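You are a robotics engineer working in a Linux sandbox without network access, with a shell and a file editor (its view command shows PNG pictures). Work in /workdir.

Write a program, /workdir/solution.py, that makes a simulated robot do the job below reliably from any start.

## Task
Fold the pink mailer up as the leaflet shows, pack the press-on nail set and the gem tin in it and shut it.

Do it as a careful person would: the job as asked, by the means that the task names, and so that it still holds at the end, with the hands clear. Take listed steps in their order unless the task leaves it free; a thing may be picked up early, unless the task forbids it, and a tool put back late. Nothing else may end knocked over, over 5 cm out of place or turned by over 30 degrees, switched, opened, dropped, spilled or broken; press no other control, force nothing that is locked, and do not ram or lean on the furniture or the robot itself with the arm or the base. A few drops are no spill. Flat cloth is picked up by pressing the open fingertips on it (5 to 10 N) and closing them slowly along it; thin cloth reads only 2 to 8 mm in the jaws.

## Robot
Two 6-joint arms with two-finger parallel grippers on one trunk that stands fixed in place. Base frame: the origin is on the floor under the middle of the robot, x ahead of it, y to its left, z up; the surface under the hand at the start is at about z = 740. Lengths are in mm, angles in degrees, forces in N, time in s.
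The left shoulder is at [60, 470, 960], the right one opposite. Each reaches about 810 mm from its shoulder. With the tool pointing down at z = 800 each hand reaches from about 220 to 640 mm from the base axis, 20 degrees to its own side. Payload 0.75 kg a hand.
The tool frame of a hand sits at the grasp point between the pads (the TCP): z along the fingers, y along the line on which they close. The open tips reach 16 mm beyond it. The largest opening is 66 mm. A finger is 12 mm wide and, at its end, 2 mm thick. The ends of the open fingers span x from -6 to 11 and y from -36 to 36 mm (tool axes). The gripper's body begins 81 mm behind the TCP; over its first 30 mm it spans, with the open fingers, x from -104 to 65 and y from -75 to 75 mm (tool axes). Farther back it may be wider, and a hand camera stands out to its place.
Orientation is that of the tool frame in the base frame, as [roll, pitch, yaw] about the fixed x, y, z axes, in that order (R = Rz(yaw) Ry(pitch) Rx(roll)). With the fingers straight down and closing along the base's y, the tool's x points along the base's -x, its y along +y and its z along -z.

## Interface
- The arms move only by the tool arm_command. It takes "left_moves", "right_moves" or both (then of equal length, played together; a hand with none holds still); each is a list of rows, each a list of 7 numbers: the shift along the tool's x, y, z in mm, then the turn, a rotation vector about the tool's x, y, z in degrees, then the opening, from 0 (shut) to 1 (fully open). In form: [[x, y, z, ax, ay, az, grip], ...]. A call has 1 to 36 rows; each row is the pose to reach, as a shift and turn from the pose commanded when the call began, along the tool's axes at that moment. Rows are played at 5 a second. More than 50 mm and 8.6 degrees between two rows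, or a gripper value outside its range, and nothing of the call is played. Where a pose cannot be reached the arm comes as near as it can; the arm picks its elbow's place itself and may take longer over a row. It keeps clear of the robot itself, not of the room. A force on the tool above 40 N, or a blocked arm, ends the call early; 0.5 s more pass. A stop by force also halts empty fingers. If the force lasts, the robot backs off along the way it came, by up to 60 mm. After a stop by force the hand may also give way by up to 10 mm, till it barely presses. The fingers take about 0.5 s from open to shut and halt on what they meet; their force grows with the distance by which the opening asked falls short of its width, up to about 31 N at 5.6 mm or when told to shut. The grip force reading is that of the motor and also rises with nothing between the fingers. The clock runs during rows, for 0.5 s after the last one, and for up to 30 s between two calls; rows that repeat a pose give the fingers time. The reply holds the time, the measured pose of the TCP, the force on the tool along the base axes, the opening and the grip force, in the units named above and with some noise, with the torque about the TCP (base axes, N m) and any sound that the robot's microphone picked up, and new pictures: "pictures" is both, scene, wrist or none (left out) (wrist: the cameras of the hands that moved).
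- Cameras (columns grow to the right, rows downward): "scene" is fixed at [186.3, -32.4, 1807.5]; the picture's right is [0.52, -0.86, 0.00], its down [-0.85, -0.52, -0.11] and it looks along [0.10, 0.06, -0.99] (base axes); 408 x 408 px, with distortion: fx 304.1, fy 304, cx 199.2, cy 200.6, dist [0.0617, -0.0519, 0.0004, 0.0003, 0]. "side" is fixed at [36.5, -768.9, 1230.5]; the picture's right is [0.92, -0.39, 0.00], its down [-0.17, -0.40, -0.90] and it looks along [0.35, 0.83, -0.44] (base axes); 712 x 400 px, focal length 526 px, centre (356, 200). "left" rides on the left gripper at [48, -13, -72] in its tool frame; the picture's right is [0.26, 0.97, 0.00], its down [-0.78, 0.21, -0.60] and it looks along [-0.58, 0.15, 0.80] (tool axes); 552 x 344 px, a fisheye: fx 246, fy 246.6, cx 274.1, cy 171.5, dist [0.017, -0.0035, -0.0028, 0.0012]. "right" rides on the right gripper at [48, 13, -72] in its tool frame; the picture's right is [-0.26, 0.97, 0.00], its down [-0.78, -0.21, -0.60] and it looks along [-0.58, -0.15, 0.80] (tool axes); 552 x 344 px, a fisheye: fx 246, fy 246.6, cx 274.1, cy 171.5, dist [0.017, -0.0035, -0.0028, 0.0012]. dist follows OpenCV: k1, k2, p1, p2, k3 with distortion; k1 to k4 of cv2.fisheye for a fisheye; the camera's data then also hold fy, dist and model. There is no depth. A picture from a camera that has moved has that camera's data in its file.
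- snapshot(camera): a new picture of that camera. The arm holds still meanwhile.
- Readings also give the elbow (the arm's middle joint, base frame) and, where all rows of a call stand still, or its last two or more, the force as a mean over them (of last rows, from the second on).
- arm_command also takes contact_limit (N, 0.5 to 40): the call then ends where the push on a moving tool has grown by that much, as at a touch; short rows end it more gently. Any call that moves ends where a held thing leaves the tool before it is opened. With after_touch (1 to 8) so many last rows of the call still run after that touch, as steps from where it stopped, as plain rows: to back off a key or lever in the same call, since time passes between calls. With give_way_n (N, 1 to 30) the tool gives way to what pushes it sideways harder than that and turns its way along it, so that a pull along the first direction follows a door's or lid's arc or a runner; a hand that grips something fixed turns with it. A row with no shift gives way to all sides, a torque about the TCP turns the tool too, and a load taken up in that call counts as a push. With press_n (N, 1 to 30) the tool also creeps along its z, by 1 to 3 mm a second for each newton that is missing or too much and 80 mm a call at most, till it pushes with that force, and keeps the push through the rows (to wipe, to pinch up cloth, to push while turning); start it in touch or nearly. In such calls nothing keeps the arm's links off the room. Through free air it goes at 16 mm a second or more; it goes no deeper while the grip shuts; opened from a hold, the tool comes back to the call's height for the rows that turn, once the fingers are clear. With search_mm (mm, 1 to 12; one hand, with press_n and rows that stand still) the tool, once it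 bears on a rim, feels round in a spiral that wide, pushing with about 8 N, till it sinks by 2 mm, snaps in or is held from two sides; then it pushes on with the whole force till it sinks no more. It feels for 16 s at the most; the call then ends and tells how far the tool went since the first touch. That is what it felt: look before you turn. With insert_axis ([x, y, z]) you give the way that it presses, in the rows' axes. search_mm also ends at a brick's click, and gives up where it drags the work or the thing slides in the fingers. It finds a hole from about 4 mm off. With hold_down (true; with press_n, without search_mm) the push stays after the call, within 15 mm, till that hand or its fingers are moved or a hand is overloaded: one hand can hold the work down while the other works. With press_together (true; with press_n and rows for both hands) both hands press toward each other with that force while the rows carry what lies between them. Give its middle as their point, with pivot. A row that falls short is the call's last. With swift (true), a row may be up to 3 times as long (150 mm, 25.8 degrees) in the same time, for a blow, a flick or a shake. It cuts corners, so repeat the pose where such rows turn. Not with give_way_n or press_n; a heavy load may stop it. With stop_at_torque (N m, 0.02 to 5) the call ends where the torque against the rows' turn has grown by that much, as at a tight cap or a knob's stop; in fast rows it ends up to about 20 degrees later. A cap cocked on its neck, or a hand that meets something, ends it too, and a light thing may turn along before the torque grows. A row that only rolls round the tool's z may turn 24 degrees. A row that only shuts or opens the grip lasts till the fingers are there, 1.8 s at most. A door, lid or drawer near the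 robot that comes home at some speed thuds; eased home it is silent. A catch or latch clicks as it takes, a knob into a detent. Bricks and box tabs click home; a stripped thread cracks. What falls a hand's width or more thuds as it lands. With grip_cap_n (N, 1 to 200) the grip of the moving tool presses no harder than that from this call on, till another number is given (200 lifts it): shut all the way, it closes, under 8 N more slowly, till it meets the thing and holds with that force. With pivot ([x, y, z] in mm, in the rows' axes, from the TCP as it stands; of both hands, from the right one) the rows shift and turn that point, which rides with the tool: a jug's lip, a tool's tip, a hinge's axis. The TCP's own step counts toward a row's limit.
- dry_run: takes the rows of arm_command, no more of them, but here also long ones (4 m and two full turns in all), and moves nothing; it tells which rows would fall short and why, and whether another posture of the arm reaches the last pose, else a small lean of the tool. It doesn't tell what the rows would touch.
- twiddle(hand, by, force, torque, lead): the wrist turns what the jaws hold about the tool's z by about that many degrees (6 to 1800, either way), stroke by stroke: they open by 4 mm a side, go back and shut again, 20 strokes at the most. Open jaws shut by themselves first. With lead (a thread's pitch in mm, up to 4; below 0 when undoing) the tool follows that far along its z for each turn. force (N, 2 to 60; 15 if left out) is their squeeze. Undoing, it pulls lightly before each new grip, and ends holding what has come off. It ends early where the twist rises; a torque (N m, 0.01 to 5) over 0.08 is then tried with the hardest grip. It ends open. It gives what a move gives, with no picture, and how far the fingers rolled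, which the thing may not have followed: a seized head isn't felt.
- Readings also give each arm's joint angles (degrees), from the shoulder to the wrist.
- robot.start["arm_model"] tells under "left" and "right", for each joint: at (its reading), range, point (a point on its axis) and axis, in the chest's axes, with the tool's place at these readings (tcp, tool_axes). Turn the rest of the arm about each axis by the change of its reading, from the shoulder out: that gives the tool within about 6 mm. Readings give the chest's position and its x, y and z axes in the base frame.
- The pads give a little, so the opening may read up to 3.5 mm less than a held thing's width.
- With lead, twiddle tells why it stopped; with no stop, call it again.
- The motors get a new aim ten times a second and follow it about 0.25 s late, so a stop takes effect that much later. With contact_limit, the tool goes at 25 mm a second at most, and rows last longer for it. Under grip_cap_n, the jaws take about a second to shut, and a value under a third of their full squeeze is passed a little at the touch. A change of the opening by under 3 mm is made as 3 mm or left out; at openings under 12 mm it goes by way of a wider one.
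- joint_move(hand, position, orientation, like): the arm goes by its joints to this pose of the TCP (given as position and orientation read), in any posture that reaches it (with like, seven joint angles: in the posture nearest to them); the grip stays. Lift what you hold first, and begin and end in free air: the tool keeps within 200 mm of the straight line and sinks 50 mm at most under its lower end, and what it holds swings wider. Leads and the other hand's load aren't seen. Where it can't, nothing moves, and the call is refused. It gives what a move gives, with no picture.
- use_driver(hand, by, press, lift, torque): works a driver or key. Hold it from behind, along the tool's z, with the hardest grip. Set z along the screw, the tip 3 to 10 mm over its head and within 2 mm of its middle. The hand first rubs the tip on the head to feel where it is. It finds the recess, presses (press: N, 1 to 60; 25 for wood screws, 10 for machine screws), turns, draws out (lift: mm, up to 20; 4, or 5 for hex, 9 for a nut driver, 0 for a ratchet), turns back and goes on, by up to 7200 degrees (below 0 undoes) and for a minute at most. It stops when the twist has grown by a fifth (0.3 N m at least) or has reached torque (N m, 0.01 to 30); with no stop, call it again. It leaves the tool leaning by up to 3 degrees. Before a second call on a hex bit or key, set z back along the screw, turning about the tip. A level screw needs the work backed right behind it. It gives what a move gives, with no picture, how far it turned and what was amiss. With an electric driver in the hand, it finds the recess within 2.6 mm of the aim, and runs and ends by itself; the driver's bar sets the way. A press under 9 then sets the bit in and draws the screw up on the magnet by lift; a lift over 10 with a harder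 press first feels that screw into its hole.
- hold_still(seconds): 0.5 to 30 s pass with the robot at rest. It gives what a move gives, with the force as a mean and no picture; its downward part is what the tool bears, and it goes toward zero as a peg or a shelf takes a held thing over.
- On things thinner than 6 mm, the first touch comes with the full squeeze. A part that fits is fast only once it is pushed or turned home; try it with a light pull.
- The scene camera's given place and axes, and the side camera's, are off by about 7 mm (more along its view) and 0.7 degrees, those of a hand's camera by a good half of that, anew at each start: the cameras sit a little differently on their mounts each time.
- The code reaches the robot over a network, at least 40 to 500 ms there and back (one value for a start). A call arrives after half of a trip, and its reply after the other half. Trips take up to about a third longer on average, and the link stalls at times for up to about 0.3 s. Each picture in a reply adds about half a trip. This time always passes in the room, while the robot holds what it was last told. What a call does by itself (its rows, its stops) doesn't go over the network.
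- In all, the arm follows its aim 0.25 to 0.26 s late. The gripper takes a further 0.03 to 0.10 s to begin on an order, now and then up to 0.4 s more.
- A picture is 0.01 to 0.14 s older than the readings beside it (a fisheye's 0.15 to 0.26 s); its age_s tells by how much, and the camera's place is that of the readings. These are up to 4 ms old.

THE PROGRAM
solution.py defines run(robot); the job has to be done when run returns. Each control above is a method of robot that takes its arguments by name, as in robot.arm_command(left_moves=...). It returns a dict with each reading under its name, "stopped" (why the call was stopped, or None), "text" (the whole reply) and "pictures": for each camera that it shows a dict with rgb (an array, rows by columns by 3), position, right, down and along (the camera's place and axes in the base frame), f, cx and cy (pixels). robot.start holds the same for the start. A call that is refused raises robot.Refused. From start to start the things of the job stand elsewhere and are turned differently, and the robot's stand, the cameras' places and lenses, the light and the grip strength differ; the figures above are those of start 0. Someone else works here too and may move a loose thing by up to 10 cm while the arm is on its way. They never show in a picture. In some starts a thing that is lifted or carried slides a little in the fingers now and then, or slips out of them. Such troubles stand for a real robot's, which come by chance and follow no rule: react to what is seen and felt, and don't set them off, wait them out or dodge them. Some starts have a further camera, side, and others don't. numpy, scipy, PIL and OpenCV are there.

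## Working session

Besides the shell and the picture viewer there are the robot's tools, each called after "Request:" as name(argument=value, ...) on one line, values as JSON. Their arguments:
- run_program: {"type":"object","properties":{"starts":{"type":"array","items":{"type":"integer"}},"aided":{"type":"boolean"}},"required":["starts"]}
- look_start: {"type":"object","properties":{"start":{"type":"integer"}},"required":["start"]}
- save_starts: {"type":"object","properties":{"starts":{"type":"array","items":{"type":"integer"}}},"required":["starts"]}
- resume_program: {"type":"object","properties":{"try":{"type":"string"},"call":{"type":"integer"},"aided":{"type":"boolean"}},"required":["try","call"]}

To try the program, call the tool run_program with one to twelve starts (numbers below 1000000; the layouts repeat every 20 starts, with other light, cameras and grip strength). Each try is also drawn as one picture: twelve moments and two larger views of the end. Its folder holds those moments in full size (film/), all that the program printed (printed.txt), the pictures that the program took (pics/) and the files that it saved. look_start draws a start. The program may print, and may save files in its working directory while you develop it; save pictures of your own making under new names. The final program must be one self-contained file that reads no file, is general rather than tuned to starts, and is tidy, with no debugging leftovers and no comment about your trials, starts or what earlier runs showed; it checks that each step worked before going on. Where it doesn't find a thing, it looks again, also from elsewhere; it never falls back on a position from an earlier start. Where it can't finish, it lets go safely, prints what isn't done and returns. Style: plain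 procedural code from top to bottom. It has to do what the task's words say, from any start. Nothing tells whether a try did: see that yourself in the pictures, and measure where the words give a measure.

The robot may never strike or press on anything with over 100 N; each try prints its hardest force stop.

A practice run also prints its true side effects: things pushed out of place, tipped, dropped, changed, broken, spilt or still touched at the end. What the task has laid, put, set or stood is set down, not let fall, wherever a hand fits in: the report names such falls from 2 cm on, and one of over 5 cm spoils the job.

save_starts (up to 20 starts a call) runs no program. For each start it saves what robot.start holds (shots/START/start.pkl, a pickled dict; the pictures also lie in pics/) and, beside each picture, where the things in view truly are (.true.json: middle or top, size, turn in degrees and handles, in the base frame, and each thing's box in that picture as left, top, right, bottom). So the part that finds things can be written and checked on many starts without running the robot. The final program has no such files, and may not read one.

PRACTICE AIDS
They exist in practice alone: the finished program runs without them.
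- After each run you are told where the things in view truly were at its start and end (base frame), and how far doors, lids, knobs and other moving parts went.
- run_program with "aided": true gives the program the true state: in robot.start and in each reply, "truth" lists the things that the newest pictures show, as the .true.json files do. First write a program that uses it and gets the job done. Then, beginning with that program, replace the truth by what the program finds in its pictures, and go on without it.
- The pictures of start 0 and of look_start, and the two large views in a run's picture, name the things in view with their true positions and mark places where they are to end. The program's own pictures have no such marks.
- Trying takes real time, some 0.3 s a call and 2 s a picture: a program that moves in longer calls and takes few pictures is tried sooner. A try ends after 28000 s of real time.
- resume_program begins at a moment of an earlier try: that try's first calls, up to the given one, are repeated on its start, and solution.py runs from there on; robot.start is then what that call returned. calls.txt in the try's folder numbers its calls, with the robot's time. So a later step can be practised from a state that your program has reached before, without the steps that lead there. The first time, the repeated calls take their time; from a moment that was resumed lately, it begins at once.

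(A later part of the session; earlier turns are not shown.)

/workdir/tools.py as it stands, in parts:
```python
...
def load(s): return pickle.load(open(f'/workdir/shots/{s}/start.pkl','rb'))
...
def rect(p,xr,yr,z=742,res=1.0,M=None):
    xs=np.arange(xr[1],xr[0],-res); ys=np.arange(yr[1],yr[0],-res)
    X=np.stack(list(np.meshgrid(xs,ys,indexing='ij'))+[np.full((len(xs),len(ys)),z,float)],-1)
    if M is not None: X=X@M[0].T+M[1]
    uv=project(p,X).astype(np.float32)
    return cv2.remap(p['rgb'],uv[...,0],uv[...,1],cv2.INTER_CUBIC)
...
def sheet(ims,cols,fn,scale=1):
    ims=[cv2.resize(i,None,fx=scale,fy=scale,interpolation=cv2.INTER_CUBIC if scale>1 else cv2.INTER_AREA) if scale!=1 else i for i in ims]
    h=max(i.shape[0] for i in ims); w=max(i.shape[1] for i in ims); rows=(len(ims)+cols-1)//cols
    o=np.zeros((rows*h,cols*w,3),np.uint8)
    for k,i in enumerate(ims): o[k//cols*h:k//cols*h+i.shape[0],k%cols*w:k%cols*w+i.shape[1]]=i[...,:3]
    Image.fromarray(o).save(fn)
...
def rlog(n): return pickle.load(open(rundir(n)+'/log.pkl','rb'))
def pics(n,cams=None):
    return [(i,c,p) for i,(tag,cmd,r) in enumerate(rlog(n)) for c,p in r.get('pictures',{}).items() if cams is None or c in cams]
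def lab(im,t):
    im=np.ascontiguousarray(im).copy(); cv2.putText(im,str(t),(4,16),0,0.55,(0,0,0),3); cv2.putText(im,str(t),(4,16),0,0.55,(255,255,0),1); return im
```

```bash
cd /workdir && cat tools.py fit0.py cal0.py vw.py geom.py
```

```text
import pickle, json, numpy as np, cv2
from PIL import Image
def load(s): return pickle.load(open(f'/workdir/shots/{s}/start.pkl','rb'))
def truth(s):
    import glob
    T={}
    for f in glob.glob(f'/workdir/shots/{s}/pics/*.true.json'):
        for t in json.load(open(f))['things']: T[t['name']]=t
    return T
def project(p, X):
    X=np.asarray(X,float); R=np.array([p['right'],p['down'],p['along']]); q=(X-np.array(p['position']))@R.T
    fx=p['f']; fy=p.get('fy',fx); m=p.get('model')
    if m=='fisheye':
        r=np.hypot(q[...,0],q[...,1]); th=np.arctan2(r,q[...,2]); k=p['dist']; t2=th*th
        s=th*(1+t2*(k[0]+t2*(k[1]+t2*(k[2]+t2*k[3]))))/np.maximum(r,1e-9)
        x,y=q[...,0]*s,q[...,1]*s
    else:
        x,y=q[...,0]/q[...,2],q[...,1]/q[...,2]
        if m=='radial':
            k1,k2,p1,p2,k3=p['dist']; r2=x*x+y*y; g=1+r2*(k1+r2*(k2+r2*k3))
            x,y=x*g+2*p1*x*y+p2*(r2+2*x*x), y*g+p1*(r2+2*y*y)+2*p2*x*y
    return np.stack([fx*x+p['cx'],fy*y+p['cy']],-1)
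def rays(p,uv):
    uv=np.asarray(uv,float); fx=p['f']; fy=p.get('fy',fx); m=p.get('model')
    x=(uv[...,0]-p['cx'])/fx; y=(uv[...,1]-p['cy'])/fy
    if m=='fisheye':
        d=np.hypot(x,y); th=d.copy(); k=p['dist']
        for _ in range(8): t2=th*th; th=d/(1+t2*(k[0]+t2*(k[1]+t2*(k[2]+t2*k[3]))))
        s=np.sin(th)/np.maximum(d,1e-9); v=np.stack([x*s,y*s,np.cos(th)],-1)
    else:
        if m=='radial':
            k1,k2,p1,p2,k3=p['dist']; x0,y0=x,y
            for _ in range(8):
                r2=x*x+y*y; g=1+r2*(k1+r2*(k2+r2*k3))
                x,y=(x0-2*p1*x*y-p2*(r2+2*x*x))/g,(y0-p1*(r2+2*y*y)-2*p2*x*y)/g
        v=np.stack([x,y,np.ones_like(x)],-1); v/=np.linalg.norm(v,axis=-1,keepdims=True)
    return v@np.array([p['right'],p['down'],p['along']])
def onplane(p,uv,z=740):
    d=rays(p,uv); o=np.array(p['position']); return o+d*((z-o[2])/d[...,2])[...,None]
def rect(p,xr,yr,z=742,res=1.0,M=None):
    xs=np.arange(xr[1],xr[0],-res); ys=np.arange(yr[1],yr[0],-res)
    X=np.stack(list(np.meshgrid(xs,ys,indexing='ij'))+[np.full((len(xs),len(ys)),z,float)],-1)
    if M is not None: X=X@M[0].T+M[1]
    uv=project(p,X).astype(np.float32)
    return cv2.remap(p['rgb'],uv[...,0],uv[...,1],cv2.INTER_CUBIC)
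def mframe(T):
    m=T['pink mailer']; a=np.radians(m['yaw']+90)
    if 'pink mailer left inner wall' in T and 'pink mailer right inner wall' in T:
        v=np.array(T['pink mailer left inner wall']['handles'][0])-np.array(T['pink mailer right inner wall']['handles'][0]); a=np.arctan2(v[1],v[0])-np.pi/2
    return np.array([[np.cos(a),-np.sin(a),0],[np.sin(a),np.cos(a),0],[0,0,1]]), np.array([m['centre'][0],m['centre'][1],0.])
def sheet(ims,cols,fn,scale=1):
    ims=[cv2.resize(i,None,fx=scale,fy=scale,interpolation=cv2.INTER_CUBIC if scale>1 else cv2.INTER_AREA) if scale!=1 else i for i in ims]
    h=max(i.shape[0] for i in ims); w=max(i.shape[1] for i in ims); rows=(len(ims)+cols-1)//cols
    o=np.zeros((rows*h,cols*w,3),np.uint8)
    for k,i in enumerate(ims): o[k//cols*h:k//cols*h+i.shape[0],k%cols*w:k%cols*w+i.shape[1]]=i[...,:3]
    Image.fromarray(o).save(fn)
import glob
def rundir(n): return glob.glob('/workdir/runs/%03d_*'%n)[0]
def rlog(n): return pickle.load(open(rundir(n)+'/log.pkl','rb'))
def pics(n,cams=None):
    return [(i,c,p) for i,(tag,cmd,r) in enumerate(rlog(n)) for c,p in r.get('pictures',{}).items() if cams is None or c in cams]
def lab(im,t):
    im=np.ascontiguousarray(im).copy(); cv2.putText(im,str(t),(4,16),0,0.55,(0,0,0),3); cv2.putText(im,str(t),(4,16),0,0.55,(255,255,0),1); return im
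from tools import *
from scipy.spatial.transform import Rotation as Rot
from scipy.ndimage import map_coordinates
HALF=[(-102,0),(-103.5,6),(-111,13),(-111,83),(-108,86),(-107.5,108),(-93,133),(-55,133),(-52.5,135),(-52.5,147),(-48.5,154),(-45.5,212),(45.5,212),(48.5,154),(52.5,147),(52.5,135),(55,133),(93,133),(107.5,108),(108,86),(113,82),(123.5,103),(133,112.5),(151,125.3),(160,127.5),(184.5,127.5),(201,82),(210,72.5),(243,72.5),(254,69),(260.5,60),(263,50),(263,0)]
OUT=np.array(HALF+[(x,-y) for x,y in HALF[::-1][1:-1]],float)
def samples(poly,step=5):
    P=[];N=[]
    for a,b in zip(poly,np.roll(poly,-1,0)):
        L=np.linalg.norm(b-a)
        if L<9: continue
        n=int(L/step); t=(b-a)/L
        for u in (np.arange(n)+.5)/n: P.append(a+(b-a)*u); N.append([-t[1],t[0]])
    return np.array(P),np.array(N)
P2,N2=samples(OUT)
P3=np.c_[P2,np.full(len(P2),743.)]; N3=np.c_[N2,np.zeros(len(P2))]
def pink(im):
    f=im.astype(np.float32)+4
    return np.log(f[...,2]/f[...,1])+0.5*np.log(f[...,0]/f[...,1])
def camR(p): return Rot.from_matrix(np.array([p['right'],p['down'],p['along']]).T).as_matrix()
def withpose(p,R,t): return {**p,'position':t,'right':R[:,0],'down':R[:,1],'along':R[:,2]}
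def fitcam(p,M,dbg=False):
    k=cv2.GaussianBlur(pink(p['rgb']),(0,0),0.8); br=p['rgb'].max(-1).astype(np.float32)
    X=P3@M[0].T+M[1]; Nn=N3@M[0].T
    R=camR(p); t=np.array(p['position'],float); R0=R.copy(); t0=t.copy()
    for rng in (30,20,12,6,4,3,3):
        c=withpose(p,R,t); uv=project(c,X); tan=project(c,X+np.cross([0,0,1],Nn))-uv; n=np.c_[tan[:,1],-tan[:,0]]; n/=np.linalg.norm(n,axis=1)[:,None]
        n*=np.sign(np.sum(n*(project(c,X+Nn)-uv),1))[:,None]
        s=np.arange(-rng-3,rng+3.1,0.5); q=uv[:,None]+n[:,None]*s[None,:,None]
        v=map_coordinates(k,[q[...,1],q[...,0]],order=1,cval=np.nan); b=map_coordinates(br,[q[...,1],q[...,0]],order=1,cval=0)
        g=v[:,2:-10]-v[:,10:-2]; ok=(b[:,:-12]>90)&(b[:,12:]>75); g=np.where(ok&np.isfinite(g),g,0)
        j=g.argmax(1); gm=g.max(1); w=np.clip(g-0.7*gm[:,None],0,None)*(abs(np.arange(g.shape[1])[None]-j[:,None])<6); d=(w*s[6:-6]).sum(1)/np.maximum(w.sum(1),1e-9)
        good=(gm>0.17)&(j>0)&(j<g.shape[1]-1); tg=uv+n*d[:,None]
        for it in range(5):
            def res(x):
                return np.sum((project(withpose(p,Rot.from_rotvec(x[:3]).as_matrix()@R,t+x[3:]),X[good])-tg[good])*n[good],1)
            r=res(np.zeros(6)); J=np.stack([(res(e*h)-r)/h for e,h in zip(np.eye(6),[1e-4]*3+[1e-2]*3)],1)
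            sc=max(0.7,rng/5); w=1/(1+(r/sc)**2)/sc**2
            Pm=np.diag([1/0.06**2]*3+[1/15**2]*3); x0=np.r_[Rot.from_matrix(R@R0.T).as_rotvec(),t-t0]
            x=-np.linalg.solve(J.T@(J*w[:,None])+Pm,J.T@(w*r)+Pm@x0); R=Rot.from_rotvec(x[:3]).as_matrix()@R; t=t+x[3:]
    return R,t,(abs(r)<1.2).sum(),np.median(abs(r))
if __name__=='__main__':
    np.set_printoptions(precision=1,suppress=True,linewidth=200)
    L=rlog(3); M=mframe(truth(18)); ims=[]; out=[]
    for i,c,p in pics(3,('left','right'))[:34]:
        R,t,n,e=fitcam(p,M); r=L[i][2]; dR=R@camR(p).T; tcp=np.array(r[c+'_position'])
        print(i,c,n,round(e,2),'dcam',t-p['position'],'drot',Rot.from_matrix(dR).as_rotvec(degrees=True),'dtcp',t+dR@(tcp-p['position'])-tcp,np.array(r[c+'_joint angles'])[[0,1,3,4,5,6]])
        out.append((i,c,R,t,n,e))
        if n>80: ims.append(rect(withpose(p,R,t),(-140,290),(-240,240),743,0.5,M))
    pickle.dump(out,open('fit3.pkl','wb'))
    sheet(ims[:6],3,'v/a.png',0.6)
from fit0 import *; from kin import *
from scipy.optimize import least_squares
np.set_printoptions(precision=2,suppress=True,linewidth=200)
L=rlog(3); F=pickle.load(open('fit3.pkl','rb'))
def rv(v): return Rot.from_rotvec(v,degrees=True).as_matrix()
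for h in ('right','left'):
    D=[]
    for i,c,R,t,n,e in F:
        if c!=h or n<75: continue
        r=L[i][2]; p=r['pictures'][c]; q=np.array(r[h+'_joint angles']); D.append((i,q,camR(p),np.array(p['position']),R,t,np.array(r[h+'_position']),Rot.from_euler('xyz',r[h+'_orientation'],degrees=True).as_matrix()))
    def model(x,d):
        i,q,Rc,tc,R,t,tcp,Rt=d
        p0,R0,pts,ax=fk(h,q)
        # gravity torques (N m) from lumped masses
        ms=[(pts[2]*0.7+pts[1]*0.3,0.9,1),((pts[2]+pts[3])/2,0.75,2),(pts[3]*0.6+p0*0.4,0.9,5)]
        tau=np.array([sum(m*9.81e-3*np.cross(c-pts[j],[0,0,-1])@ax[j] for c,m,k in ms if k>=j) for j in range(6)])
        dq=x[:6]+tau*np.r_[0,x[18:22],0]+np.tanh(tau/0.15)*np.r_[0,0,0,x[22:24],0]
        p1,R1,_,_=fk(h,q+np.insert(dq,2,0))
        dR=R1@R0.T; Rm=dR@Rc@rv(x[6:9]); tm=p1+dR@(tc-p0)+R1@x[9:12]
        B=rv(x[12:15]); return B@Rm, B@(tm-[350,0,740])+[350,0,740]+x[15:18]
    for name,sig in (('off+mount',[3]*6+[.5]*3+[3]*3+[1e-3,1e-3,.3]+[.7,.7,1e-3]+[1e-3]*6),('+base',[3]*6+[.5]*3+[3]*3+[1]*3+[5]*3+[1e-3]*6),('+grav',[3]*6+[.5]*3+[3]*3+[1e-3,1e-3,.3]+[.7,.7,1e-3]+[1]*6),('all',[3]*6+[.5]*3+[3]*3+[1]*3+[5]*3+[1]*6)):
        def res(x):
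            o=[]
            for d in D:
                Rm,tm=model(x,d); o.append(np.r_[tm-d[5],Rot.from_matrix(Rm@d[4].T).as_rotvec(degrees=True)*2])
            return np.r_[np.ravel(o),x/sig]
        s=least_squares(res,np.zeros(24),x_scale=sig); r=s.fun[:-24].reshape(-1,6)
        print(h,name,'rms',np.sqrt((r**2).mean(0)),'\n   dq',s.x[:6],'cam',s.x[6:12],'base',s.x[12:18],'g',s.x[18:])
        if name=='+grav':
            for d,a in zip(D,r): print('      ',d[0],a)
import sys; from tools import *
def crop(p,c,half,size):
    uv=project(p,np.array(c,float)); d=np.linalg.norm(np.array(c)-p['position']); h=half*p['f']/d
    Mx=np.array([[2*h/size,0,uv[0]-h],[0,2*h/size,uv[1]-h*0.75]])
    return cv2.warpAffine(p['rgb'],Mx,(size,int(size*0.75)),flags=cv2.INTER_CUBIC|cv2.WARP_INVERSE_MAP)
if __name__=='__main__':
    n=int(sys.argv[1]); cams=sys.argv[2].split(','); lo,hi=map(int,sys.argv[3].split('-')); cols=int(sys.argv[4]) if len(sys.argv)>4 else 3
    L=rlog(n); ims=[]
    for i,c,p in pics(n,cams):
        k=L[i][1]['n']
        if lo<=k<=hi:
            t=L[i][1]['M'][1]
            im=crop(p,t+[0,0,50],170 if c=='side' else 230,400) if c in('side','scene') else cv2.resize(p['rgb'],(400,249),interpolation=cv2.INTER_AREA)
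            ims.append(lab(im,'%d %s'%(k,c)))
    sheet(ims,cols,'v/a.png')
exec(open('/workdir/lib0.py').read()); exec(open('/workdir/mail.py').read())
import cv2
def boxpts(x,y,z,d=6):
    g=[np.linspace(a,b,max(2,int((b-a)/d)+1)) for a,b in (x,y,z)]
    P=np.stack(np.meshgrid(*g,indexing='ij'),-1).reshape(-1,3)
    return P[(np.isin(P[:,0],x))|(np.isin(P[:,1],y))|(np.isin(P[:,2],z))]
def fingerpts():
    o=[]
    for z in np.r_[np.arange(18,-10,-3),np.arange(-12,-72,-5)]:
        x0=np.interp(-z,[-18,45,72],[-1,-32,-30]); x1=np.interp(-z,[-18,45,72],[9,27,22]); t=np.interp(-z,[-18,30,50,72],[4,22,27,30])
        o.append(boxpts((x0,x1),(0,t),(z,z+1e-3),5))
    P=np.vstack(o); 
    k=[]
    for z in np.unique(P[:,2].round(1)):
        Q=P[P[:,2].round(1)==z]; k.append(Q[(Q[:,0]==Q[:,0].min())|(Q[:,0]==Q[:,0].max())|(Q[:,1]==0)|(Q[:,1]==Q[:,1].max())])
    return np.unique(np.vstack(k).round(1),axis=0)
FP=fingerpts()
BODY={'rail':boxpts((-30,20),(-77,77),(-96,-70)),'d405':boxpts((-104,-30),(-21,21),(-125,-86)),'motor':boxpts((-30,30),(-25,25),(-200,-96),10)}
def handpts(h,p,R,g):
    """p: point between the tips"""
    tcp=p-R@V(4,0,18); o=dict(BODY); o['eye']=boxpts((20,62),tuple(SG[h]*13+np.array([-14,14.])),(-87,-66))
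    for f in (1,-1):
        P=FP*[1,f,1]+[0,f*g*33,0]; o['tip%+d'%f]=P[P[:,2]>8]; o['fin%+d'%f]=P[P[:,2]<=8]
    return {k:v@R.T+tcp for k,v in o.items()}
def polyd(P,poly):
    a=np.array(poly,float); b=np.roll(a,-1,0); e=b-a; w=P[:,None]-a[None]
    t=np.clip((w*e).sum(-1)/(e*e).sum(-1),0,1); d=np.linalg.norm(w-t[...,None]*e,axis=-1).min(1)
    c=((a[:,1]>P[:,None,1])!=(b[:,1]>P[:,None,1]))&(P[:,None,0]<a[:,0]+(P[:,None,1]-a[:,1])*e[:,0]/np.where(e[:,1]==0,1e-9,e[:,1]))
    return np.where(c.sum(1)%2==1,0,d)
def pname(n): return n if isinstance(n,str) else n[0]+'RL'[n[1]>0]
def clear(h,w,A,lim=6):
    MR,Mt=S['M']; H=handpts(h,w['p'],w['R'],w['g']); out=[]
    for k,P in H.items():
        z=P[:,2].min()-740
        if z<lim and k[:3]!='tip' and k[:3]!='fin' or z<-1.5: out.append('%s/table %.0f'%(k,z))
        d=np.hypot(np.maximum(P[:,0]-184,0),np.maximum(P[:,2]-833,0)).min()
        if d<15: out.append('%s/stand %.0f'%(k,d))
        Q=(P-Mt)@MR
        for n in PANELS:
            R,t=panel(n,A); L=(Q-t)@R-[0,0,1.5]; m=abs(L[:,2])<lim+2
            if m.any():
                d=np.hypot(polyd(L[m,:2],PANELS[n][3]),np.maximum(abs(L[m,2])-1.5,0)).min()
                if d<lim: out.append('%s/%s %.0f'%(k,pname(n),d))
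    return out
def hh(wl,wr):
    from scipy.spatial import cKDTree
    a=np.vstack(list(handpts('left',wl['p'],wl['R'],wl['g']).values())); b=np.vstack(list(handpts('right',wr['p'],wr['R'],wr['g']).values()))
    return cKDTree(a).query(b)[0].min()
def check(h,w,A,tag='',other=None,lim=5):
    q=ik(h,w['p']-w['R']@V(4,0,18),w['R']); p,R=fk(h,q); e=np.linalg.norm(p+R@V(4,0,18)-w['p'])
    print(tag,'q',fm(q),'FAR %.0f'%e if e>1 else '', 'hh %.0f'%(hh(w,other) if h=='left' else hh(other,w)) if other else '',', '.join(clear(h,w,A,lim)))
def draw(items,A,size=330,span=520):
    """three views"""
    MR,Mt=S['M']; ims=[]
    for ax,c in (((1,0),(0,20)),((1,2),(0,120)),((0,2),(20,120))):
        im=np.full((size,size,3),255,np.uint8); k=size/span
        def px(P): return np.c_[size/2+(P[:,ax[0]]-c[0])*k*(-1 if ax[0]==1 else 1),size/2-(P[:,ax[1]]-c[1])*k].round().astype(np.int32)
        for h,w in items:
            for n,P in handpts(h,w['p'],w['R'],w['g']).items(): cv2.polylines(im,[cv2.convexHull(px((P-Mt)@MR))],True,(0,0,200) if h=='left' else (0,120,0),1)
        for n in PANELS:
            R,t=panel(n,A); P=np.c_[np.array(PANELS[n][3]),np.full(len(PANELS[n][3]),1.5)]@R.T+t; cv2.polylines(im,[px(P)],True,(230,60,140),1)
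        ims.append(im)
    return np.hstack(ims)
def dist_to(h,w,A,n):
    MR,Mt=S['M']; H=handpts(h,w['p'],w['R'],w['g']); P=np.vstack([v for k,v in H.items() if k[:3] in('tip','fin')])
    R,t=panel(n,A); L=((P-Mt)@MR-t)@R-[0,0,1.5]; d=np.hypot(polyd(L[:,:2],PANELS[n][3]),np.maximum(abs(L[:,2])-1.5,0)); i=d.argmin(); return d[i],L[i]
def touch(h,fn,A,n,lo=-20,hi=45):
    """largest gap at which the fingers touch panel n"""
    for g in np.arange(hi,lo,-1.):
        d,L=dist_to(h,fn(g),A,n)
        if d<1.2: return g,L
    return None,None
def panel_d(Q,A,n):
    R,t=panel(n,A); L=(Q-t)@R-[0,0,1.5]; poly=np.array(PANELS[n][3]); lo,hi=poly.min(0)-25,poly.max(0)+25
    m=(abs(L[:,2])<25)&(L[:,:2]>lo).all(1)&(L[:,:2]<hi).all(1)
    return np.hypot(polyd(L[m,:2],poly),np.maximum(abs(L[m,2])-1.5,0)).min() if m.any() else 25.
def score(h,w,A,skip,names=None):
    """least clearance (mm) and joint margin"""
    MR,Mt=S['M']; H=handpts(h,w['p'],w['R'],w['g']); body=np.vstack([v for k,v in H.items() if k[:3] not in('tip','fin')]); fin=np.vstack([v for k,v in H.items() if k[:3] in('tip','fin')])
    q=ik(h,w['p']-w['R']@V(4,0,18),w['R']); jm=min(q[4]-5,175-abs(q[5]),175-abs(q[3]),(72-q[1])*2,(q[2]-25),110-q[4])
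    if jm<8: return -1,jm,'joint',q
    P=np.vstack([body,fin]); d={'table':body[:,2].min()-740,'stand':np.hypot(np.maximum(P[:,0]-184,0),np.maximum(P[:,2]-833,0)).min()-12}
    B=(body-Mt)@MR; Al=(P-Mt)@MR
    for n in names or PANELS: d[n]=panel_d(B if n in skip else Al,A,n)
    k=min(d,key=d.get); return d[k],jm,k,q
```

```bash
cd /workdir && python -c "
from tools import *
np.set_printoptions(precision=1,suppress=True)
for n in (43,46):
  L=rlog(n)
  for tag,s,r in L:
    T={t['name']:t for t in r.get('truth',[]) or []}
    if 'pink mailer' in T and ('gem tin' in T or 'press-on nail set' in T):
        m=T['pink mailer']; a=np.radians(m['yaw']+90); R=np.array([[np.cos(a),-np.sin(a),0],[np.sin(a),np.cos(a),0],[0,0,1]])
        print(n,s['n'],m['centre'],m['yaw'],[(k[:4],R.T@(np.array(T[k]['centre'])-m['centre']),round(T[k]['yaw']-m['yaw']),T[k]['tilt']) for k in ('gem tin','press-on nail set') if k in T])
"; cat runs/046*/printed.txt | tail -5; ls runs/046*; cat runs/046*/report* 2>/dev/null | head -50
```

```text
43 311 [391.0, 4.0, 741.0] -95.0 [('gem ', array([-104.2,  296. ,    7. ]), 33, 0), ('pres', array([ -63.6, -328.8,    7. ]), -25, 0)]
43 312 [391.0, 4.0, 741.0] -95.0 [('gem ', array([-104.2,  296. ,    7. ]), 33, 0), ('pres', array([ -63.6, -328.8,    7. ]), -25, 0)]
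43 313 [391.0, 4.0, 741.0] -95.0 [('gem ', array([-104.2,  296. ,    7. ]), 33, 0), ('pres', array([ -63.6, -328.8,    7. ]), -25, 0)]
43 314 [391.0, 4.0, 741.0] -95.0 [('gem ', array([-104.2,  296. ,    7. ]), 33, 0), ('pres', array([ -63.6, -328.8,    7. ]), -25, 0)]
43 315 [391.0, 4.0, 741.0] -95.0 [('gem ', array([-104.2,  296. ,    7. ]), 33, 0), ('pres', array([ -64.8, -326.9,    8. ]), -26, 0)]
43 316 [391.0, 4.0, 741.0] -95.0 [('gem ', array([-104.2,  296. ,    7. ]), 33, 0), ('pres', array([ -64.8, -326.9,    8. ]), -26, 0)]
43 317 [394.0, 10.0, 741.0] -92.0 [('gem ', array([-91.4, 295. ,   7. ]), 30, 0), ('pres', array([ -4.7, -38.2,  99. ]), 87, 11)]
43 318 [394.0, 10.0, 741.0] -92.0 [('gem ', array([-91.4, 295. ,   7. ]), 30, 0), ('pres', array([ -4.7, -37.2,  99. ]), 87, 11)]
43 319 [394.0, 10.0, 741.0] -92.0 [('gem ', array([-91.4, 295. ,   7. ]), 30, 0), ('pres', array([ -4.7, -37.2,  99. ]), 87, 11)]
43 320 [394.0, 10.0, 741.0] -92.0 [('gem ', array([-91.4, 295. ,   7. ]), 30, 0), ('pres', array([ -3.7, -37.2,  15. ]), 87, 11)]
43 321 [394.0, 10.0, 741.0] -92.0 [('gem ', array([-91.4, 295. ,   7. ]), 30, 0), ('pres', array([ -3.7, -37.2,  15. ]), 87, 11)]
43 322 [394.0, 10.0, 741.0] -92.0 [('gem ', array([-91.4, 295. ,   7. ]), 30, 0), ('pres', array([ -3.7, -37.2,  15. ]), 87, 11)]
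43 323 [393.0, 8.0, 741.0] -91.0 [('gem ', array([-85.2, 298.6,   7. ]), 29, 0), ('pres', array([ -3.3, -39.1,  10. ]), 87, 0)]
43 324 [393.0, 8.0, 741.0] -91.0 [('gem ', array([-85.2, 298.6,   7. ]), 29, 0), ('pres', array([ -3.3, -39.1,  10. ]), 87, 0)]
43 325 [393.0, 8.0, 741.0] -91.0 [('gem ', array([-85.2, 298.6,   7. ]), 29, 0), ('pres', array([ -3.3, -39.1,  10. ]), 87, 0)]
43 326 [393.0, 8.0, 741.0] -91.0 [('gem ', array([-85.2, 298.6,   7. ]), 29, 0), ('pres', array([ -3.3, -39.1,  10. ]), 87, 0)]
43 327 [393.0, 8.0, 741.0] -91.0 [('gem ', array([-85.2, 298.6,   7. ]), 29, 0), ('pres', array([ -3.3, -39.1,  10. ]), 87, 0)]
43 328 [393.0, 8.0, 741.0] -91.0 [('gem ', array([-86.2, 295.5,   8. ]), 28, 0), ('pres', array([ -3.3, -39.1,  10. ]), 87, 0)]
43 329 [393.0, 8.0, 741.0] -91.0 [('gem ', array([-86.2, 295.5,   8. ]), 28, 0), ('pres', array([ -3.3, -39.1,  10. ]), 87, 0)]
43 330 [393.0, 8.0, 741.0] -91.0 [('gem ', array([  1.,  55., 100.]), 203, 9), ('pres', array([ -3.3, -39.1,  10. ]), 87, 0)]
43 331 [393.0, 8.0, 741.0] -91.0 [('gem ', array([ 2.5, 30. , 99. ]), 203, 9), ('pres', array([ -3.3, -39.1,  10. ]), 87, 0)]
43 332 [393.0, 8.0, 741.0] -91.0 [('gem ', array([ 2.5, 29. , 99. ]), 203, 9), ('pres', array([ -3.3, -39.1,  10. ]), 87, 0)]
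43 333 [393.0, 8.0, 741.0] -91.0 [('gem ', array([ 2.5, 29. , 99. ]), 203, 9), ('pres', array([ -3.3, -39.1,  10. ]), 87, 0)]
43 334 [393.0, 8.0, 741.0] -91.0 [('gem ', array([ 3.5, 30.1, 14. ]), 203, 9), ('pres', array([ -3.3, -39.1,  10. ]), 87, 0)]
43 335 [393.0, 8.0, 741.0] -91.0 [('gem ', array([ 3.5, 30.1, 14. ]), 203, 9), ('pres', array([ -3.3, -39.1,  10. ]), 87, 0)]
43 336 [393.0, 8.0, 741.0] -91.0 [('gem ', array([ 3.5, 30.1, 14. ]), 203, 9), ('pres', array([ -3.3, -39.1,  10. ]), 87, 0)]
43 337 [393.0, 8.0, 741.0] -91.0 [('gem ', array([ 2.5, 31. , 11. ]), 202, 0), ('pres', array([ -3.3, -39.1,  10. ]), 87, 0)]
43 338 [393.0, 8.0, 741.0] -91.0 [('gem ', array([ 2.5, 31. , 11. ]), 202, 0), ('pres', array([ -3.3, -39.1,  10. ]), 87, 0)]
43 339 [393.0, 8.0, 741.0] -91.0 [('gem ', array([ 2.5, 31. , 11. ]), 202, 0), ('pres', array([ -3.3, -39.1,  10. ]), 87, 0)]
43 340 [393.0, 8.0, 741.0] -91.0 [('gem ', array([ 2.5, 31. , 11. ]), 202, 0), ('pres', array([ -3.3, -39.1,  10. ]), 87, 0)]
43 341 [393.0, 8.0, 741.0] -91.0 [('gem ', array([ 2.5, 31. , 11. ]), 202, 0), ('pres', array([ -3.3, -39.1,  10. ]), 87, 0)]
43 342 [393.0, 8.0, 742.0] -92.0 [('gem ', array([ 1.9, 31.1, 10. ]), 203, 0), ('pres', array([ -2.6, -39.1,  10. ]), 88, 0)]
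43 343 [393.0, 8.0, 742.0] -91.0 [('gem ', array([ 2.5, 31. , 10. ]), 202, 0), ('pres', array([ -3.3, -39.1,  10. ]), 87, 0)]
43 344 [393.0, 8.0, 742.0] -91.0 [('gem ', array([ 2.5, 31. , 10. ]), 202, 0), ('pres', array([ -3.3, -39.1,  10. ]), 87, 0)]
43 345 [393.0, 8.0, 742.0] -91.0 [('gem ', array([ 2.5, 31. , 10. ]), 202, 0), ('pres', array([ -3.3, -39.1,  10. ]), 87, 0)]
43 346 [393.0, 8.0, 741.0] -91.0 [('gem ', array([ 3.5, 31.1, 11. ]), 202, 0), ('pres', array([ -3.3, -39.1,  10. ]), 87, 0)]
43 347 [393.0, 8.0, 741.0] -91.0 [('gem ', array([ 3.5, 31.1, 11. ]), 202, 0), ('pres', array([ -3.3, -39.1,  10. ]), 87, 0)]
43 348 [390.0, 9.0, 741.0] -87.0 [('gem ', array([ 2.7, 31.9, 11. ]), 201, 0), ('pres', array([ -3. , -37.9,  10. ]), 87, 0)]
43 349 [390.0, 9.0, 741.0] -87.0 [('gem ', array([ 2.7, 31.9, 11. ]), 201, 0), ('pres', array([ -3. , -37.9,  10. ]), 87, 0)]
43 350 [390.0, 9.0, 741.0] -87.0 [('gem ', array([ 2.7, 31.9, 11. ]), 201, 0), ('pres', array([ -3. , -37.9,  10. ]), 87, 0)]
43 351 [390.0, 9.0, 741.0] -87.0 [('gem ', array([ 2.7, 31.9, 11. ]), 201, 0), ('pres', array([ -3. , -37.9,  10. ]), 87, 0)]
43 352 [393.0, 8.0, 741.0] -85.0 [('gem ', array([ 1.9, 33. , 11. ]), 200, 0), ('pres', array([ -4.2, -36.8,  10. ]), 87, 0)]
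43 353 [393.0, 8.0, 741.0] -85.0 [('gem ', array([ 1.9, 33. , 11. ]), 200, 0), ('pres', array([ -4.2, -36.8,  10. ]), 87, 0)]
43 354 [393.0, 8.0, 741.0] -85.0 [('gem ', array([ 1.9, 33. , 11. ]), 200, 0), ('pres', array([ -4.2, -36.8,  10. ]), 87, 0)]
43 355 [393.0, 8.0, 741.0] -85.0 [('gem ', array([ 1.9, 33. , 11. ]), 200, 0), ('pres', array([ -4.2, -36.8,  10. ]), 87, 0)]
43 356 [388.0, 12.0, 741.0] -90.0 [('gem ', array([ 1., 35., 11.]), 199, 0), ('pres', array([ -4., -35.,  10.]), 86, 0)]
43 357 [388.0, 12.0, 742.0] -90.0 [('gem ', array([ 1., 35., 10.]), 198, 0), ('pres', array([ -4., -35.,   9.]), 86, 0)]
43 358 [388.0, 12.0, 742.0] -90.0 [('gem ', array([ 1., 35., 10.]), 198, 0), ('pres', array([ -4., -35.,   9.]), 86, 0)]
43 359 [389.0, 12.0, 742.0] -90.0 [('gem ', array([ 0., 35., 10.]), 198, 0), ('pres', array([ -5., -35.,   9.]), 86, 0)]
43 360 [389.0, 12.0, 742.0] -91.0 [('gem ', array([-0.6, 34. , 10. ]), 199, 0), ('pres', array([ -4.4, -35.1,   9. ]), 87, 0)]
43 361 [389.0, 12.0, 742.0] -91.0 [('gem ', array([ 0.4, 34. , 10. ]), 199, 0), ('pres', array([ -4.4, -35.1,   9. ]), 87, 0)]
43 362 [384.0, 8.0, 742.0] -87.0 [('gem ', array([-0.2, 35.1, 10. ]), 199, 0), ('pres', array([ -3.9, -35.8,   9. ]), 87, 0)]
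43 363 [384.0, 8.0, 742.0] -87.0 [('gem ', array([-0.2, 35.1, 10. ]), 199, 0), ('pres', array([ -3.9, -35.8,   9. ]), 87, 0)]
43 364 [384.0, 8.0, 742.0] -86.0 [('gem ', array([ 0.4, 34.1, 10. ]), 198, 0), ('pres', array([ -4.5, -35.8,   9. ]), 86, 0)]
43 365 [383.0, 1.0, 742.0] -84.0 [('gem ', array([-0.4, 34.2, 10. ]), 199, 0), ('pres', array([ -3.8, -35.8,  10. ]), 87, 0)]
43 366 [383.0, 1.0, 742.0] -84.0 [('gem ', array([-1.4, 34.3, 10. ]), 199, 0), ('pres', array([ -3.8, -35.8,  10. ]), 87, 0)]
43 367 [383.0, 1.0, 742.0] -84.0 [('gem ', array([-1.4, 34.3, 10. ]), 199, 0), ('pres', array([ -3.8, -35.8,  10. ]), 87, 0)]
43 368 [384.0, 1.0, 741.0] -84.0 [('gem ', array([-0.3, 35.2, 11. ]), 198, 0), ('pres', array([ -3.7, -34.8,  10. ]), 86, 0)]
43 369 [384.0, 1.0, 741.0] -84.0 [('gem ', array([-0.3, 35.2, 11. ]), 198, 0), ('pres', array([ -3.7, -34.8,  10. ]), 86, 0)]
43 370 [384.0, 1.0, 741.0] -84.0 [('gem ', array([-0.3, 35.2, 11. ]), 198, 0), ('pres', array([ -3.7, -34.8,  10. ]), 86, 0)]
43 371 [387.0, 12.0, 742.0] -90.0 [('gem ', array([-1., 34., 10.]), 198, 0), ('pres', array([ -3., -35.,   9.]), 85, 0)]
43 372 [388.0, 12.0, 742.0] -90.0 [('gem ', array([-2., 34., 10.]), 198, 0), ('pres', array([ -4., -35.,   9.]), 85, 0)]
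43 373 [388.0, 12.0, 742.0] -90.0 [('gem ', array([-2., 34., 10.]), 198, 0), ('pres', array([ -4., -35.,   9.]), 85, 0)]
43 374 [388.0, 12.0, 741.0] -90.0 [('gem ', array([-2., 34., 11.]), 198, 0), ('pres', array([ -4., -35.,  10.]), 85, 0)]
43 375 [388.0, 12.0, 741.0] -90.0 [('gem ', array([-2., 34., 11.]), 198, 0), ('pres', array([ -4., -35.,  10.]), 85, 0)]
43 376 [388.0, 12.0, 741.0] -90.0 [('gem ', array([-2., 34., 11.]), 198, 0), ('pres', array([ -4., -35.,  10.]), 85, 0)]
43 377 [388.0, 12.0, 741.0] -90.0 [('gem ', array([-2., 34., 11.]), 198, 0), ('pres', array([ -4., -35.,  10.]), 85, 0)]
43 378 [388.0, 12.0, 741.0] -90.0 [('gem ', array([-2., 34., 11.]), 198, 0), ('pres', array([ -4., -35.,  10.]), 85, 0)]
43 379 [388.0, 12.0, 741.0] -90.0 [('gem ', array([-2., 34., 11.]), 198, 0), ('pres', array([ -4., -35.,  10.]), 85, 0)]
43 380 [375.0, 9.0, 741.0] -99.0 [('gem ', array([-2.5, 35. , 11. ]), 199, 0), ('pres', array([ -3.6, -35. ,  11. ]), 85, 0)]
43 381 [375.0, 9.0, 742.0] -99.0 [('gem ', array([-2.5, 35. , 10. ]), 199, 0), ('pres', array([ -3.6, -35. ,  10. ]), 85, 0)]
43 382 [375.0, 9.0, 742.0] -99.0 [('gem ', array([-2.4, 34.1, 10. ]), 198, 0), ('pres', array([ -3.6, -35. ,  10. ]), 85, 0)]
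43 383 [370.0, 9.0, 741.0] -102.0 [('gem ', array([-1.2, 34.5, 11. ]), 199, 0), ('pres', array([ -2.7, -35.3,  10. ]), 85, 0)]
43 384 [370.0, 9.0, 741.0] -102.0 [('gem ', array([-1.2, 34.5, 11. ]), 199, 0), ('pres', array([ -2.7, -35.3,  10. ]), 85, 0)]
43 385 [370.0, 9.0, 741.0] -102.0 [('gem ', array([-1.2, 34.5, 11. ]), 199, 0), ('pres', array([ -2.7, -35.3,  10. ]), 85, 0)]
43 386 [373.0, 10.0, 742.0] -100.0 [('gem ', array([-2. , 34.2, 10. ]), 198, 0), ('pres', array([ -3.9, -35.2,  10. ]), 85, 0)]
43 387 [373.0, 10.0, 742.0] -100.0 [('gem ', array([-2. , 34.2, 10. ]), 198, 0), ('pres', array([ -3., -35.,  10.]), 85, 0)]
43 388 [373.0, 10.0, 742.0] -100.0 [('gem ', array([-1. , 34.4, 10. ]), 198, 0), ('pres', array([ -3., -35.,  10.]), 85, 0)]
43 389 [367.0, 12.0, 741.0] -104.0 [('gem ', array([-1.4, 34.7, 11. ]), 198, 0), ('pres', array([ -1.5, -35.4,  10. ]), 86, 0)]
43 390 [367.0, 12.0, 741.0] -104.0 [('gem ', array([-1.4, 34.7, 11. ]), 198, 0), ('pres', array([ -1.5, -35.4,  10. ]), 86, 0)]
43 391 [367.0, 12.0, 741.0] -104.0 [('gem ', array([-1.4, 34.7, 11. ]), 198, 0), ('pres', array([ -1.5, -35.4,  10. ]), 86, 0)]
46 389 [394.0, 10.0, 741.0] -95.0 [('gem ', array([ 0.2, 32.1, 11. ]), 203, 0), ('pres', array([ -4.7, -38.6,  10. ]), 88, 0)]
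46 390 [394.0, 10.0, 741.0] -95.0 [('gem ', array([ 0.2, 32.1, 11. ]), 203, 0), ('pres', array([ -4.7, -38.6,  10. ]), 88, 0)]
46 391 [394.0, 10.0, 741.0] -95.0 [('gem ', array([ 0.2, 32.1, 11. ]), 203, 0), ('pres', array([ -4.7, -38.6,  10. ]), 88, 0)]
46 392 [394.0, 9.0, 741.0] -95.0 [('gem ', array([ 0.1, 33.1, 11. ]), 202, 0), ('pres', array([ -4.7, -38.6,  10. ]), 88, 0)]
46 393 [394.0, 9.0, 741.0] -95.0 [('gem ', array([ 0.1, 33.1, 11. ]), 202, 0), ('pres', array([ -4.7, -38.6,  10. ]), 88, 0)]
46 394 [394.0, 9.0, 741.0] -95.0 [('gem ', array([ 0.1, 33.1, 11. ]), 202, 0), ('pres', array([ -4.7, -38.6,  11. ]), 88, 0)]
46 395 [394.0, 9.0, 741.0] -95.0 [('gem ', array([ 0.1, 33.1, 10. ]), 202, 0), ('pres', array([ -4.7, -38.6,  11. ]), 88, 0)]
46 396 [394.0, 9.0, 741.0] -95.0 [('gem ', array([ 0.1, 33.1, 11. ]), 202, 0), ('pres', array([ -4.7, -38.6,  11. ]), 88, 0)]
46 397 [394.0, 9.0, 741.0] -95.0 [('gem ', array([ 0.1, 33.1, 11. ]), 202, 0), ('pres', array([ -4.7, -38.6,  11. ]), 88, 0)]
46 398 [394.0, 9.0, 741.0] -95.0 [('gem ', array([ 0.1, 33.1, 11. ]), 202, 0), ('pres', array([ -4.7, -38.6,  11. ]), 88, 0)]
46 399 [394.0, 9.0, 741.0] -95.0 [('gem ', array([ 0.1, 33.1, 11. ]), 202, 0), ('pres', array([ -4.7, -38.6,  11. ]), 88, 0)]
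46 400 [394.0, 9.0, 741.0] -95.0 [('gem ', array([ 0.1, 33.1, 11. ]), 202, 0), ('pres', array([ -4.7, -38.6,  11. ]), 88, 0)]
46 401 [394.0, 9.0, 741.0] -95.0 [('gem ', array([ 0.1, 33.1, 10. ]), 202, 0), ('pres', array([ -4.7, -38.6,  11. ]), 88, 0)]
46 402 [394.0, 9.0, 741.0] -95.0 [('gem ', array([ 0.1, 33.1, 10. ]), 202, 0), ('pres', array([ -4.7, -38.6,  10. ]), 88, 0)]
46 403 [394.0, 9.0, 741.0] -95.0 [('gem ', array([ 0.1, 33.1, 11. ]), 203, 0), ('pres', array([ -4.7, -38.6,  11. ]), 88, 0)]
46 404 [394.0, 9.0, 741.0] -95.0 [('gem ', array([ 0.1, 33.1, 11. ]), 203, 0), ('pres', array([ -4.7, -38.6,  11. ]), 88, 0)]
46 405 [394.0, 9.0, 741.0] -95.0 [('gem ', array([ 0.1, 33.1, 11. ]), 203, 0), ('pres', array([ -4.7, -38.6,  11. ]), 88, 0)]
46 406 [394.0, 9.0, 741.0] -95.0 [('gem ', array([ 0.1, 33.1, 11. ]), 203, 0), ('pres', array([ -4.7, -38.6,  11. ]), 88, 0)]
46 407 [394.0, 9.0, 741.0] -95.0 [('gem ', array([ 0.2, 32.1, 11. ]), 202, 0), ('pres', array([ -4.7, -38.6,  10. ]), 88, 0)]
46 408 [394.0, 9.0, 741.0] -95.0 [('gem ', array([ 0.2, 32.1, 11. ]), 202, 0), ('pres', array([ -4.7, -38.6,  10. ]), 88, 0)]
46 409 [394.0, 9.0, 741.0] -95.0 [('gem ', array([ 0.2, 32.1, 11. ]), 202, 0), ('pres', array([ -4.7, -38.6,  10. ]), 88, 0)]
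46 410 [394.0, 9.0, 742.0] -95.0 [('gem ', array([ 0.2, 32.1, 10. ]), 202, 0), ('pres', array([ -4.7, -38.6,  10. ]), 88, 0)]
46 411 [394.0, 9.0, 741.0] -95.0 [('gem ', array([ 0.2, 32.1, 11. ]), 202, 0), ('pres', array([ -4.7, -38.6,  10. ]), 88, 0)]
46 412 [394.0, 9.0, 741.0] -95.0 [('gem ', array([ 0.2, 32.1, 11. ]), 202, 0), ('pres', array([ -4.7, -38.6,  10. ]), 88, 0)]
46 413 [394.0, 9.0, 741.0] -95.0 [('gem ', array([ 0.2, 32.1, 11. ]), 202, 0), ('pres', array([ -4.7, -38.6,  10. ]), 88, 0)]
46 414 [394.0, 9.0, 741.0] -95.0 [('gem ', array([ 0.2, 32.1, 11. ]), 202, 0), ('pres', array([ -4.7, -38.6,  10. ]), 88, 0)]
46 415 [394.0, 9.0, 741.0] -95.0 [('gem ', array([ 0.2, 32.1, 11. ]), 202, 0), ('pres', array([ -4.7, -38.6,  10. ]), 88, 0)]
46 416 [394.0, 9.0, 741.0] -95.0 [('gem ', array([ 0.2, 32.1, 11. ]), 202, 0), ('pres', array([ -4.7, -38.6,  10. ]), 88, 0)]
46 417 [394.0, 9.0, 741.0] -95.0 [('gem ', array([ 0.2, 32.1, 11. ]), 202, 0), ('pres', array([ -4.7, -38.6,  10. ]), 88, 0)]
46 418 [394.0, 9.0, 741.0] -95.0 [('gem ', array([ 0.2, 32.1, 11. ]), 202, 0), ('pres', array([ -4.7, -38.6,  10. ]), 88, 0)]
46 419 [394.0, 9.0, 741.0] -95.0 [('gem ', array([ 0.2, 32.1, 11. ]), 202, 0), ('pres', array([ -4.7, -38.6,  10. ]), 88, 0)]
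46 420 [394.0, 9.0, 741.0] -95.0 [('gem ', array([ 0.2, 32.1, 11. ]), 202, 0), ('pres', array([ -4.7, -38.6,  10. ]), 88, 0)]
46 421 [394.0, 9.0, 741.0] -95.0 [('gem ', array([ 0.2, 32.1, 11. ]), 202, 0), ('pres', array([ -4.7, -38.6,  10. ]), 88, 0)]
46 422 [394.0, 9.0, 741.0] -95.0 [('gem ', array([ 0.2, 32.1, 11. ]), 202, 0), ('pres', array([ -4.7, -38.6,  10. ]), 88, 0)]
46 423 [394.0, 9.0, 741.0] -95.0 [('gem ', array([ 0.2, 32.1, 11. ]), 202, 0), ('pres', array([ -4.7, -38.6,  10. ]), 88, 0)]
46 424 [394.0, 9.0, 741.0] -95.0 [('gem ', array([ 0.2, 32.1, 11. ]), 202, 0), ('pres', array([ -4.7, -38.6,  10. ]), 88, 0)]
46 425 [394.0, 9.0, 741.0] -95.0 [('gem ', array([ 0.2, 32.1, 11. ]), 202, 0), ('pres', array([ -4.7, -38.6,  10. ]), 88, 0)]
46 426 [394.0, 9.0, 741.0] -95.0 [('gem ', array([ 0.2, 32.1, 11. ]), 202, 0), ('pres', array([ -4.7, -38.6,  10. ]), 88, 0)]
46 427 [394.0, 9.0, 741.0] -95.0 [('gem ', array([ 0.2, 32.1, 11. ]), 202, 0), ('pres', array([ -4.7, -38.6,  10. ]), 88, 0)]
46 428 [394.0, 9.0, 741.0] -95.0 [('gem ', array([ 0.2, 32.1, 11. ]), 202, 0), ('pres', array([ -4.7, -38.6,  10. ]), 88, 0)]
46 429 [394.0, 9.0, 741.0] -95.0 [('gem ', array([ 0.2, 32.1, 11. ]), 202, 0), ('pres', array([ -4.7, -38.6,  10. ]), 88, 0)]
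46 430 [394.0, 9.0, 741.0] -95.0 [('gem ', array([ 0.2, 32.1, 11. ]), 202, 0), ('pres', array([ -4.7, -38.6,  10. ]), 88, 0)]
46 431 [394.0, 9.0, 741.0] -95.0 [('gem ', array([ 0.2, 32.1, 11. ]), 202, 0), ('pres', array([ -4.7, -38.6,  10. ]), 88, 0)]
46 432 [394.0, 9.0, 741.0] -95.0 [('gem ', array([ 0.2, 32.1, 11. ]), 202, 0), ('pres', array([ -4.7, -38.6,  10. ]), 88, 0)]
46 433 [394.0, 9.0, 741.0] -95.0 [('gem ', array([ 0.2, 32.1, 11. ]), 202, 0), ('pres', array([ -4.7, -38.6,  10. ]), 88, 0)]
46 434 [394.0, 9.0, 741.0] -95.0 [('gem ', array([ 0.2, 32.1, 11. ]), 202, 0), ('pres', array([ -4.7, -38.6,  10. ]), 88, 0)]
46 435 [394.0, 9.0, 741.0] -95.0 [('gem ', array([ 0.2, 32.1, 10. ]), 202, 0), ('pres', array([ -4.7, -38.6,  10. ]), 88, 0)]
46 436 [394.0, 9.0, 741.0] -95.0 [('gem ', array([ 0.2, 32.1, 10. ]), 202, 0), ('pres', array([ -4.7, -38.6,  10. ]), 88, 0)]
46 437 [394.0, 9.0, 741.0] -95.0 [('gem ', array([ 0.2, 32.1, 10. ]), 202, 0), ('pres', array([ -4.7, -38.6,  10. ]), 88, 0)]
46 438 [394.0, 9.0, 741.0] -95.0 [('gem ', array([ 0.2, 32.1, 10. ]), 202, 0), ('pres', array([ -4.7, -38.6,  10. ]), 88, 0)]
46 439 [394.0, 9.0, 741.0] -95.0 [('gem ', array([ 0.2, 32.1, 11. ]), 202, 0), ('pres', array([ -4.7, -38.6,  10. ]), 88, 0)]
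46 440 [394.0, 9.0, 741.0] -95.0 [('gem ', array([ 0.2, 32.1, 11. ]), 202, 0), ('pres', array([ -4.7, -38.6,  10. ]), 88, 0)]
46 441 [394.0, 9.0, 741.0] -95.0 [('gem ', array([ 0.2, 32.1, 11. ]), 202, 0), ('pres', array([ -4.7, -38.6,  10. ]), 88, 0)]
46 442 [394.0, 9.0, 741.0] -95.0 [('gem ', array([ 0.2, 32.1, 11. ]), 202, 0), ('pres', array([ -4.7, -38.6,  10. ]), 88, 0)]
46 443 [394.0, 9.0, 741.0] -95.0 [('gem ', array([ 0.2, 32.1, 11. ]), 202, 0), ('pres', array([ -4.7, -38.6,  10. ]), 88, 0)]
46 444 [394.0, 9.0, 741.0] -95.0 [('gem ', array([ 0.2, 32.1, 11. ]), 202, 0), ('pres', array([ -4.7, -38.6,  10. ]), 88, 0)]
calls.txt
film
film.png
log.pkl
log.txt
pics
printed.txt
solution.py
```

```bash
cd /workdir && python -c "
from tools import *
ims=[]
for s in range(20):
    p=load(s)['pictures']['scene']; ims.append(lab(rect(p,(150,750),(-520,520),742,2.6),s))
sheet(ims,4,'v/a.png')
ims=[]
for n,ks in ((34,None),(36,None),(38,None),(40,None),(42,None),(43,None),(45,None),(46,None)):
    P=pics(n,('left','right')); L=rlog(n)
    for j in (len(P)//3,len(P)-1):
        i,c,p=P[j]; ims.append(lab(cv2.resize(p['rgb'],(400,249),interpolation=cv2.INTER_AREA),'%d %d %s'%(n,L[i][1]['n'],c)))
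sheet(ims,4,'v/b.png')
"
```

```text
(no output)
```

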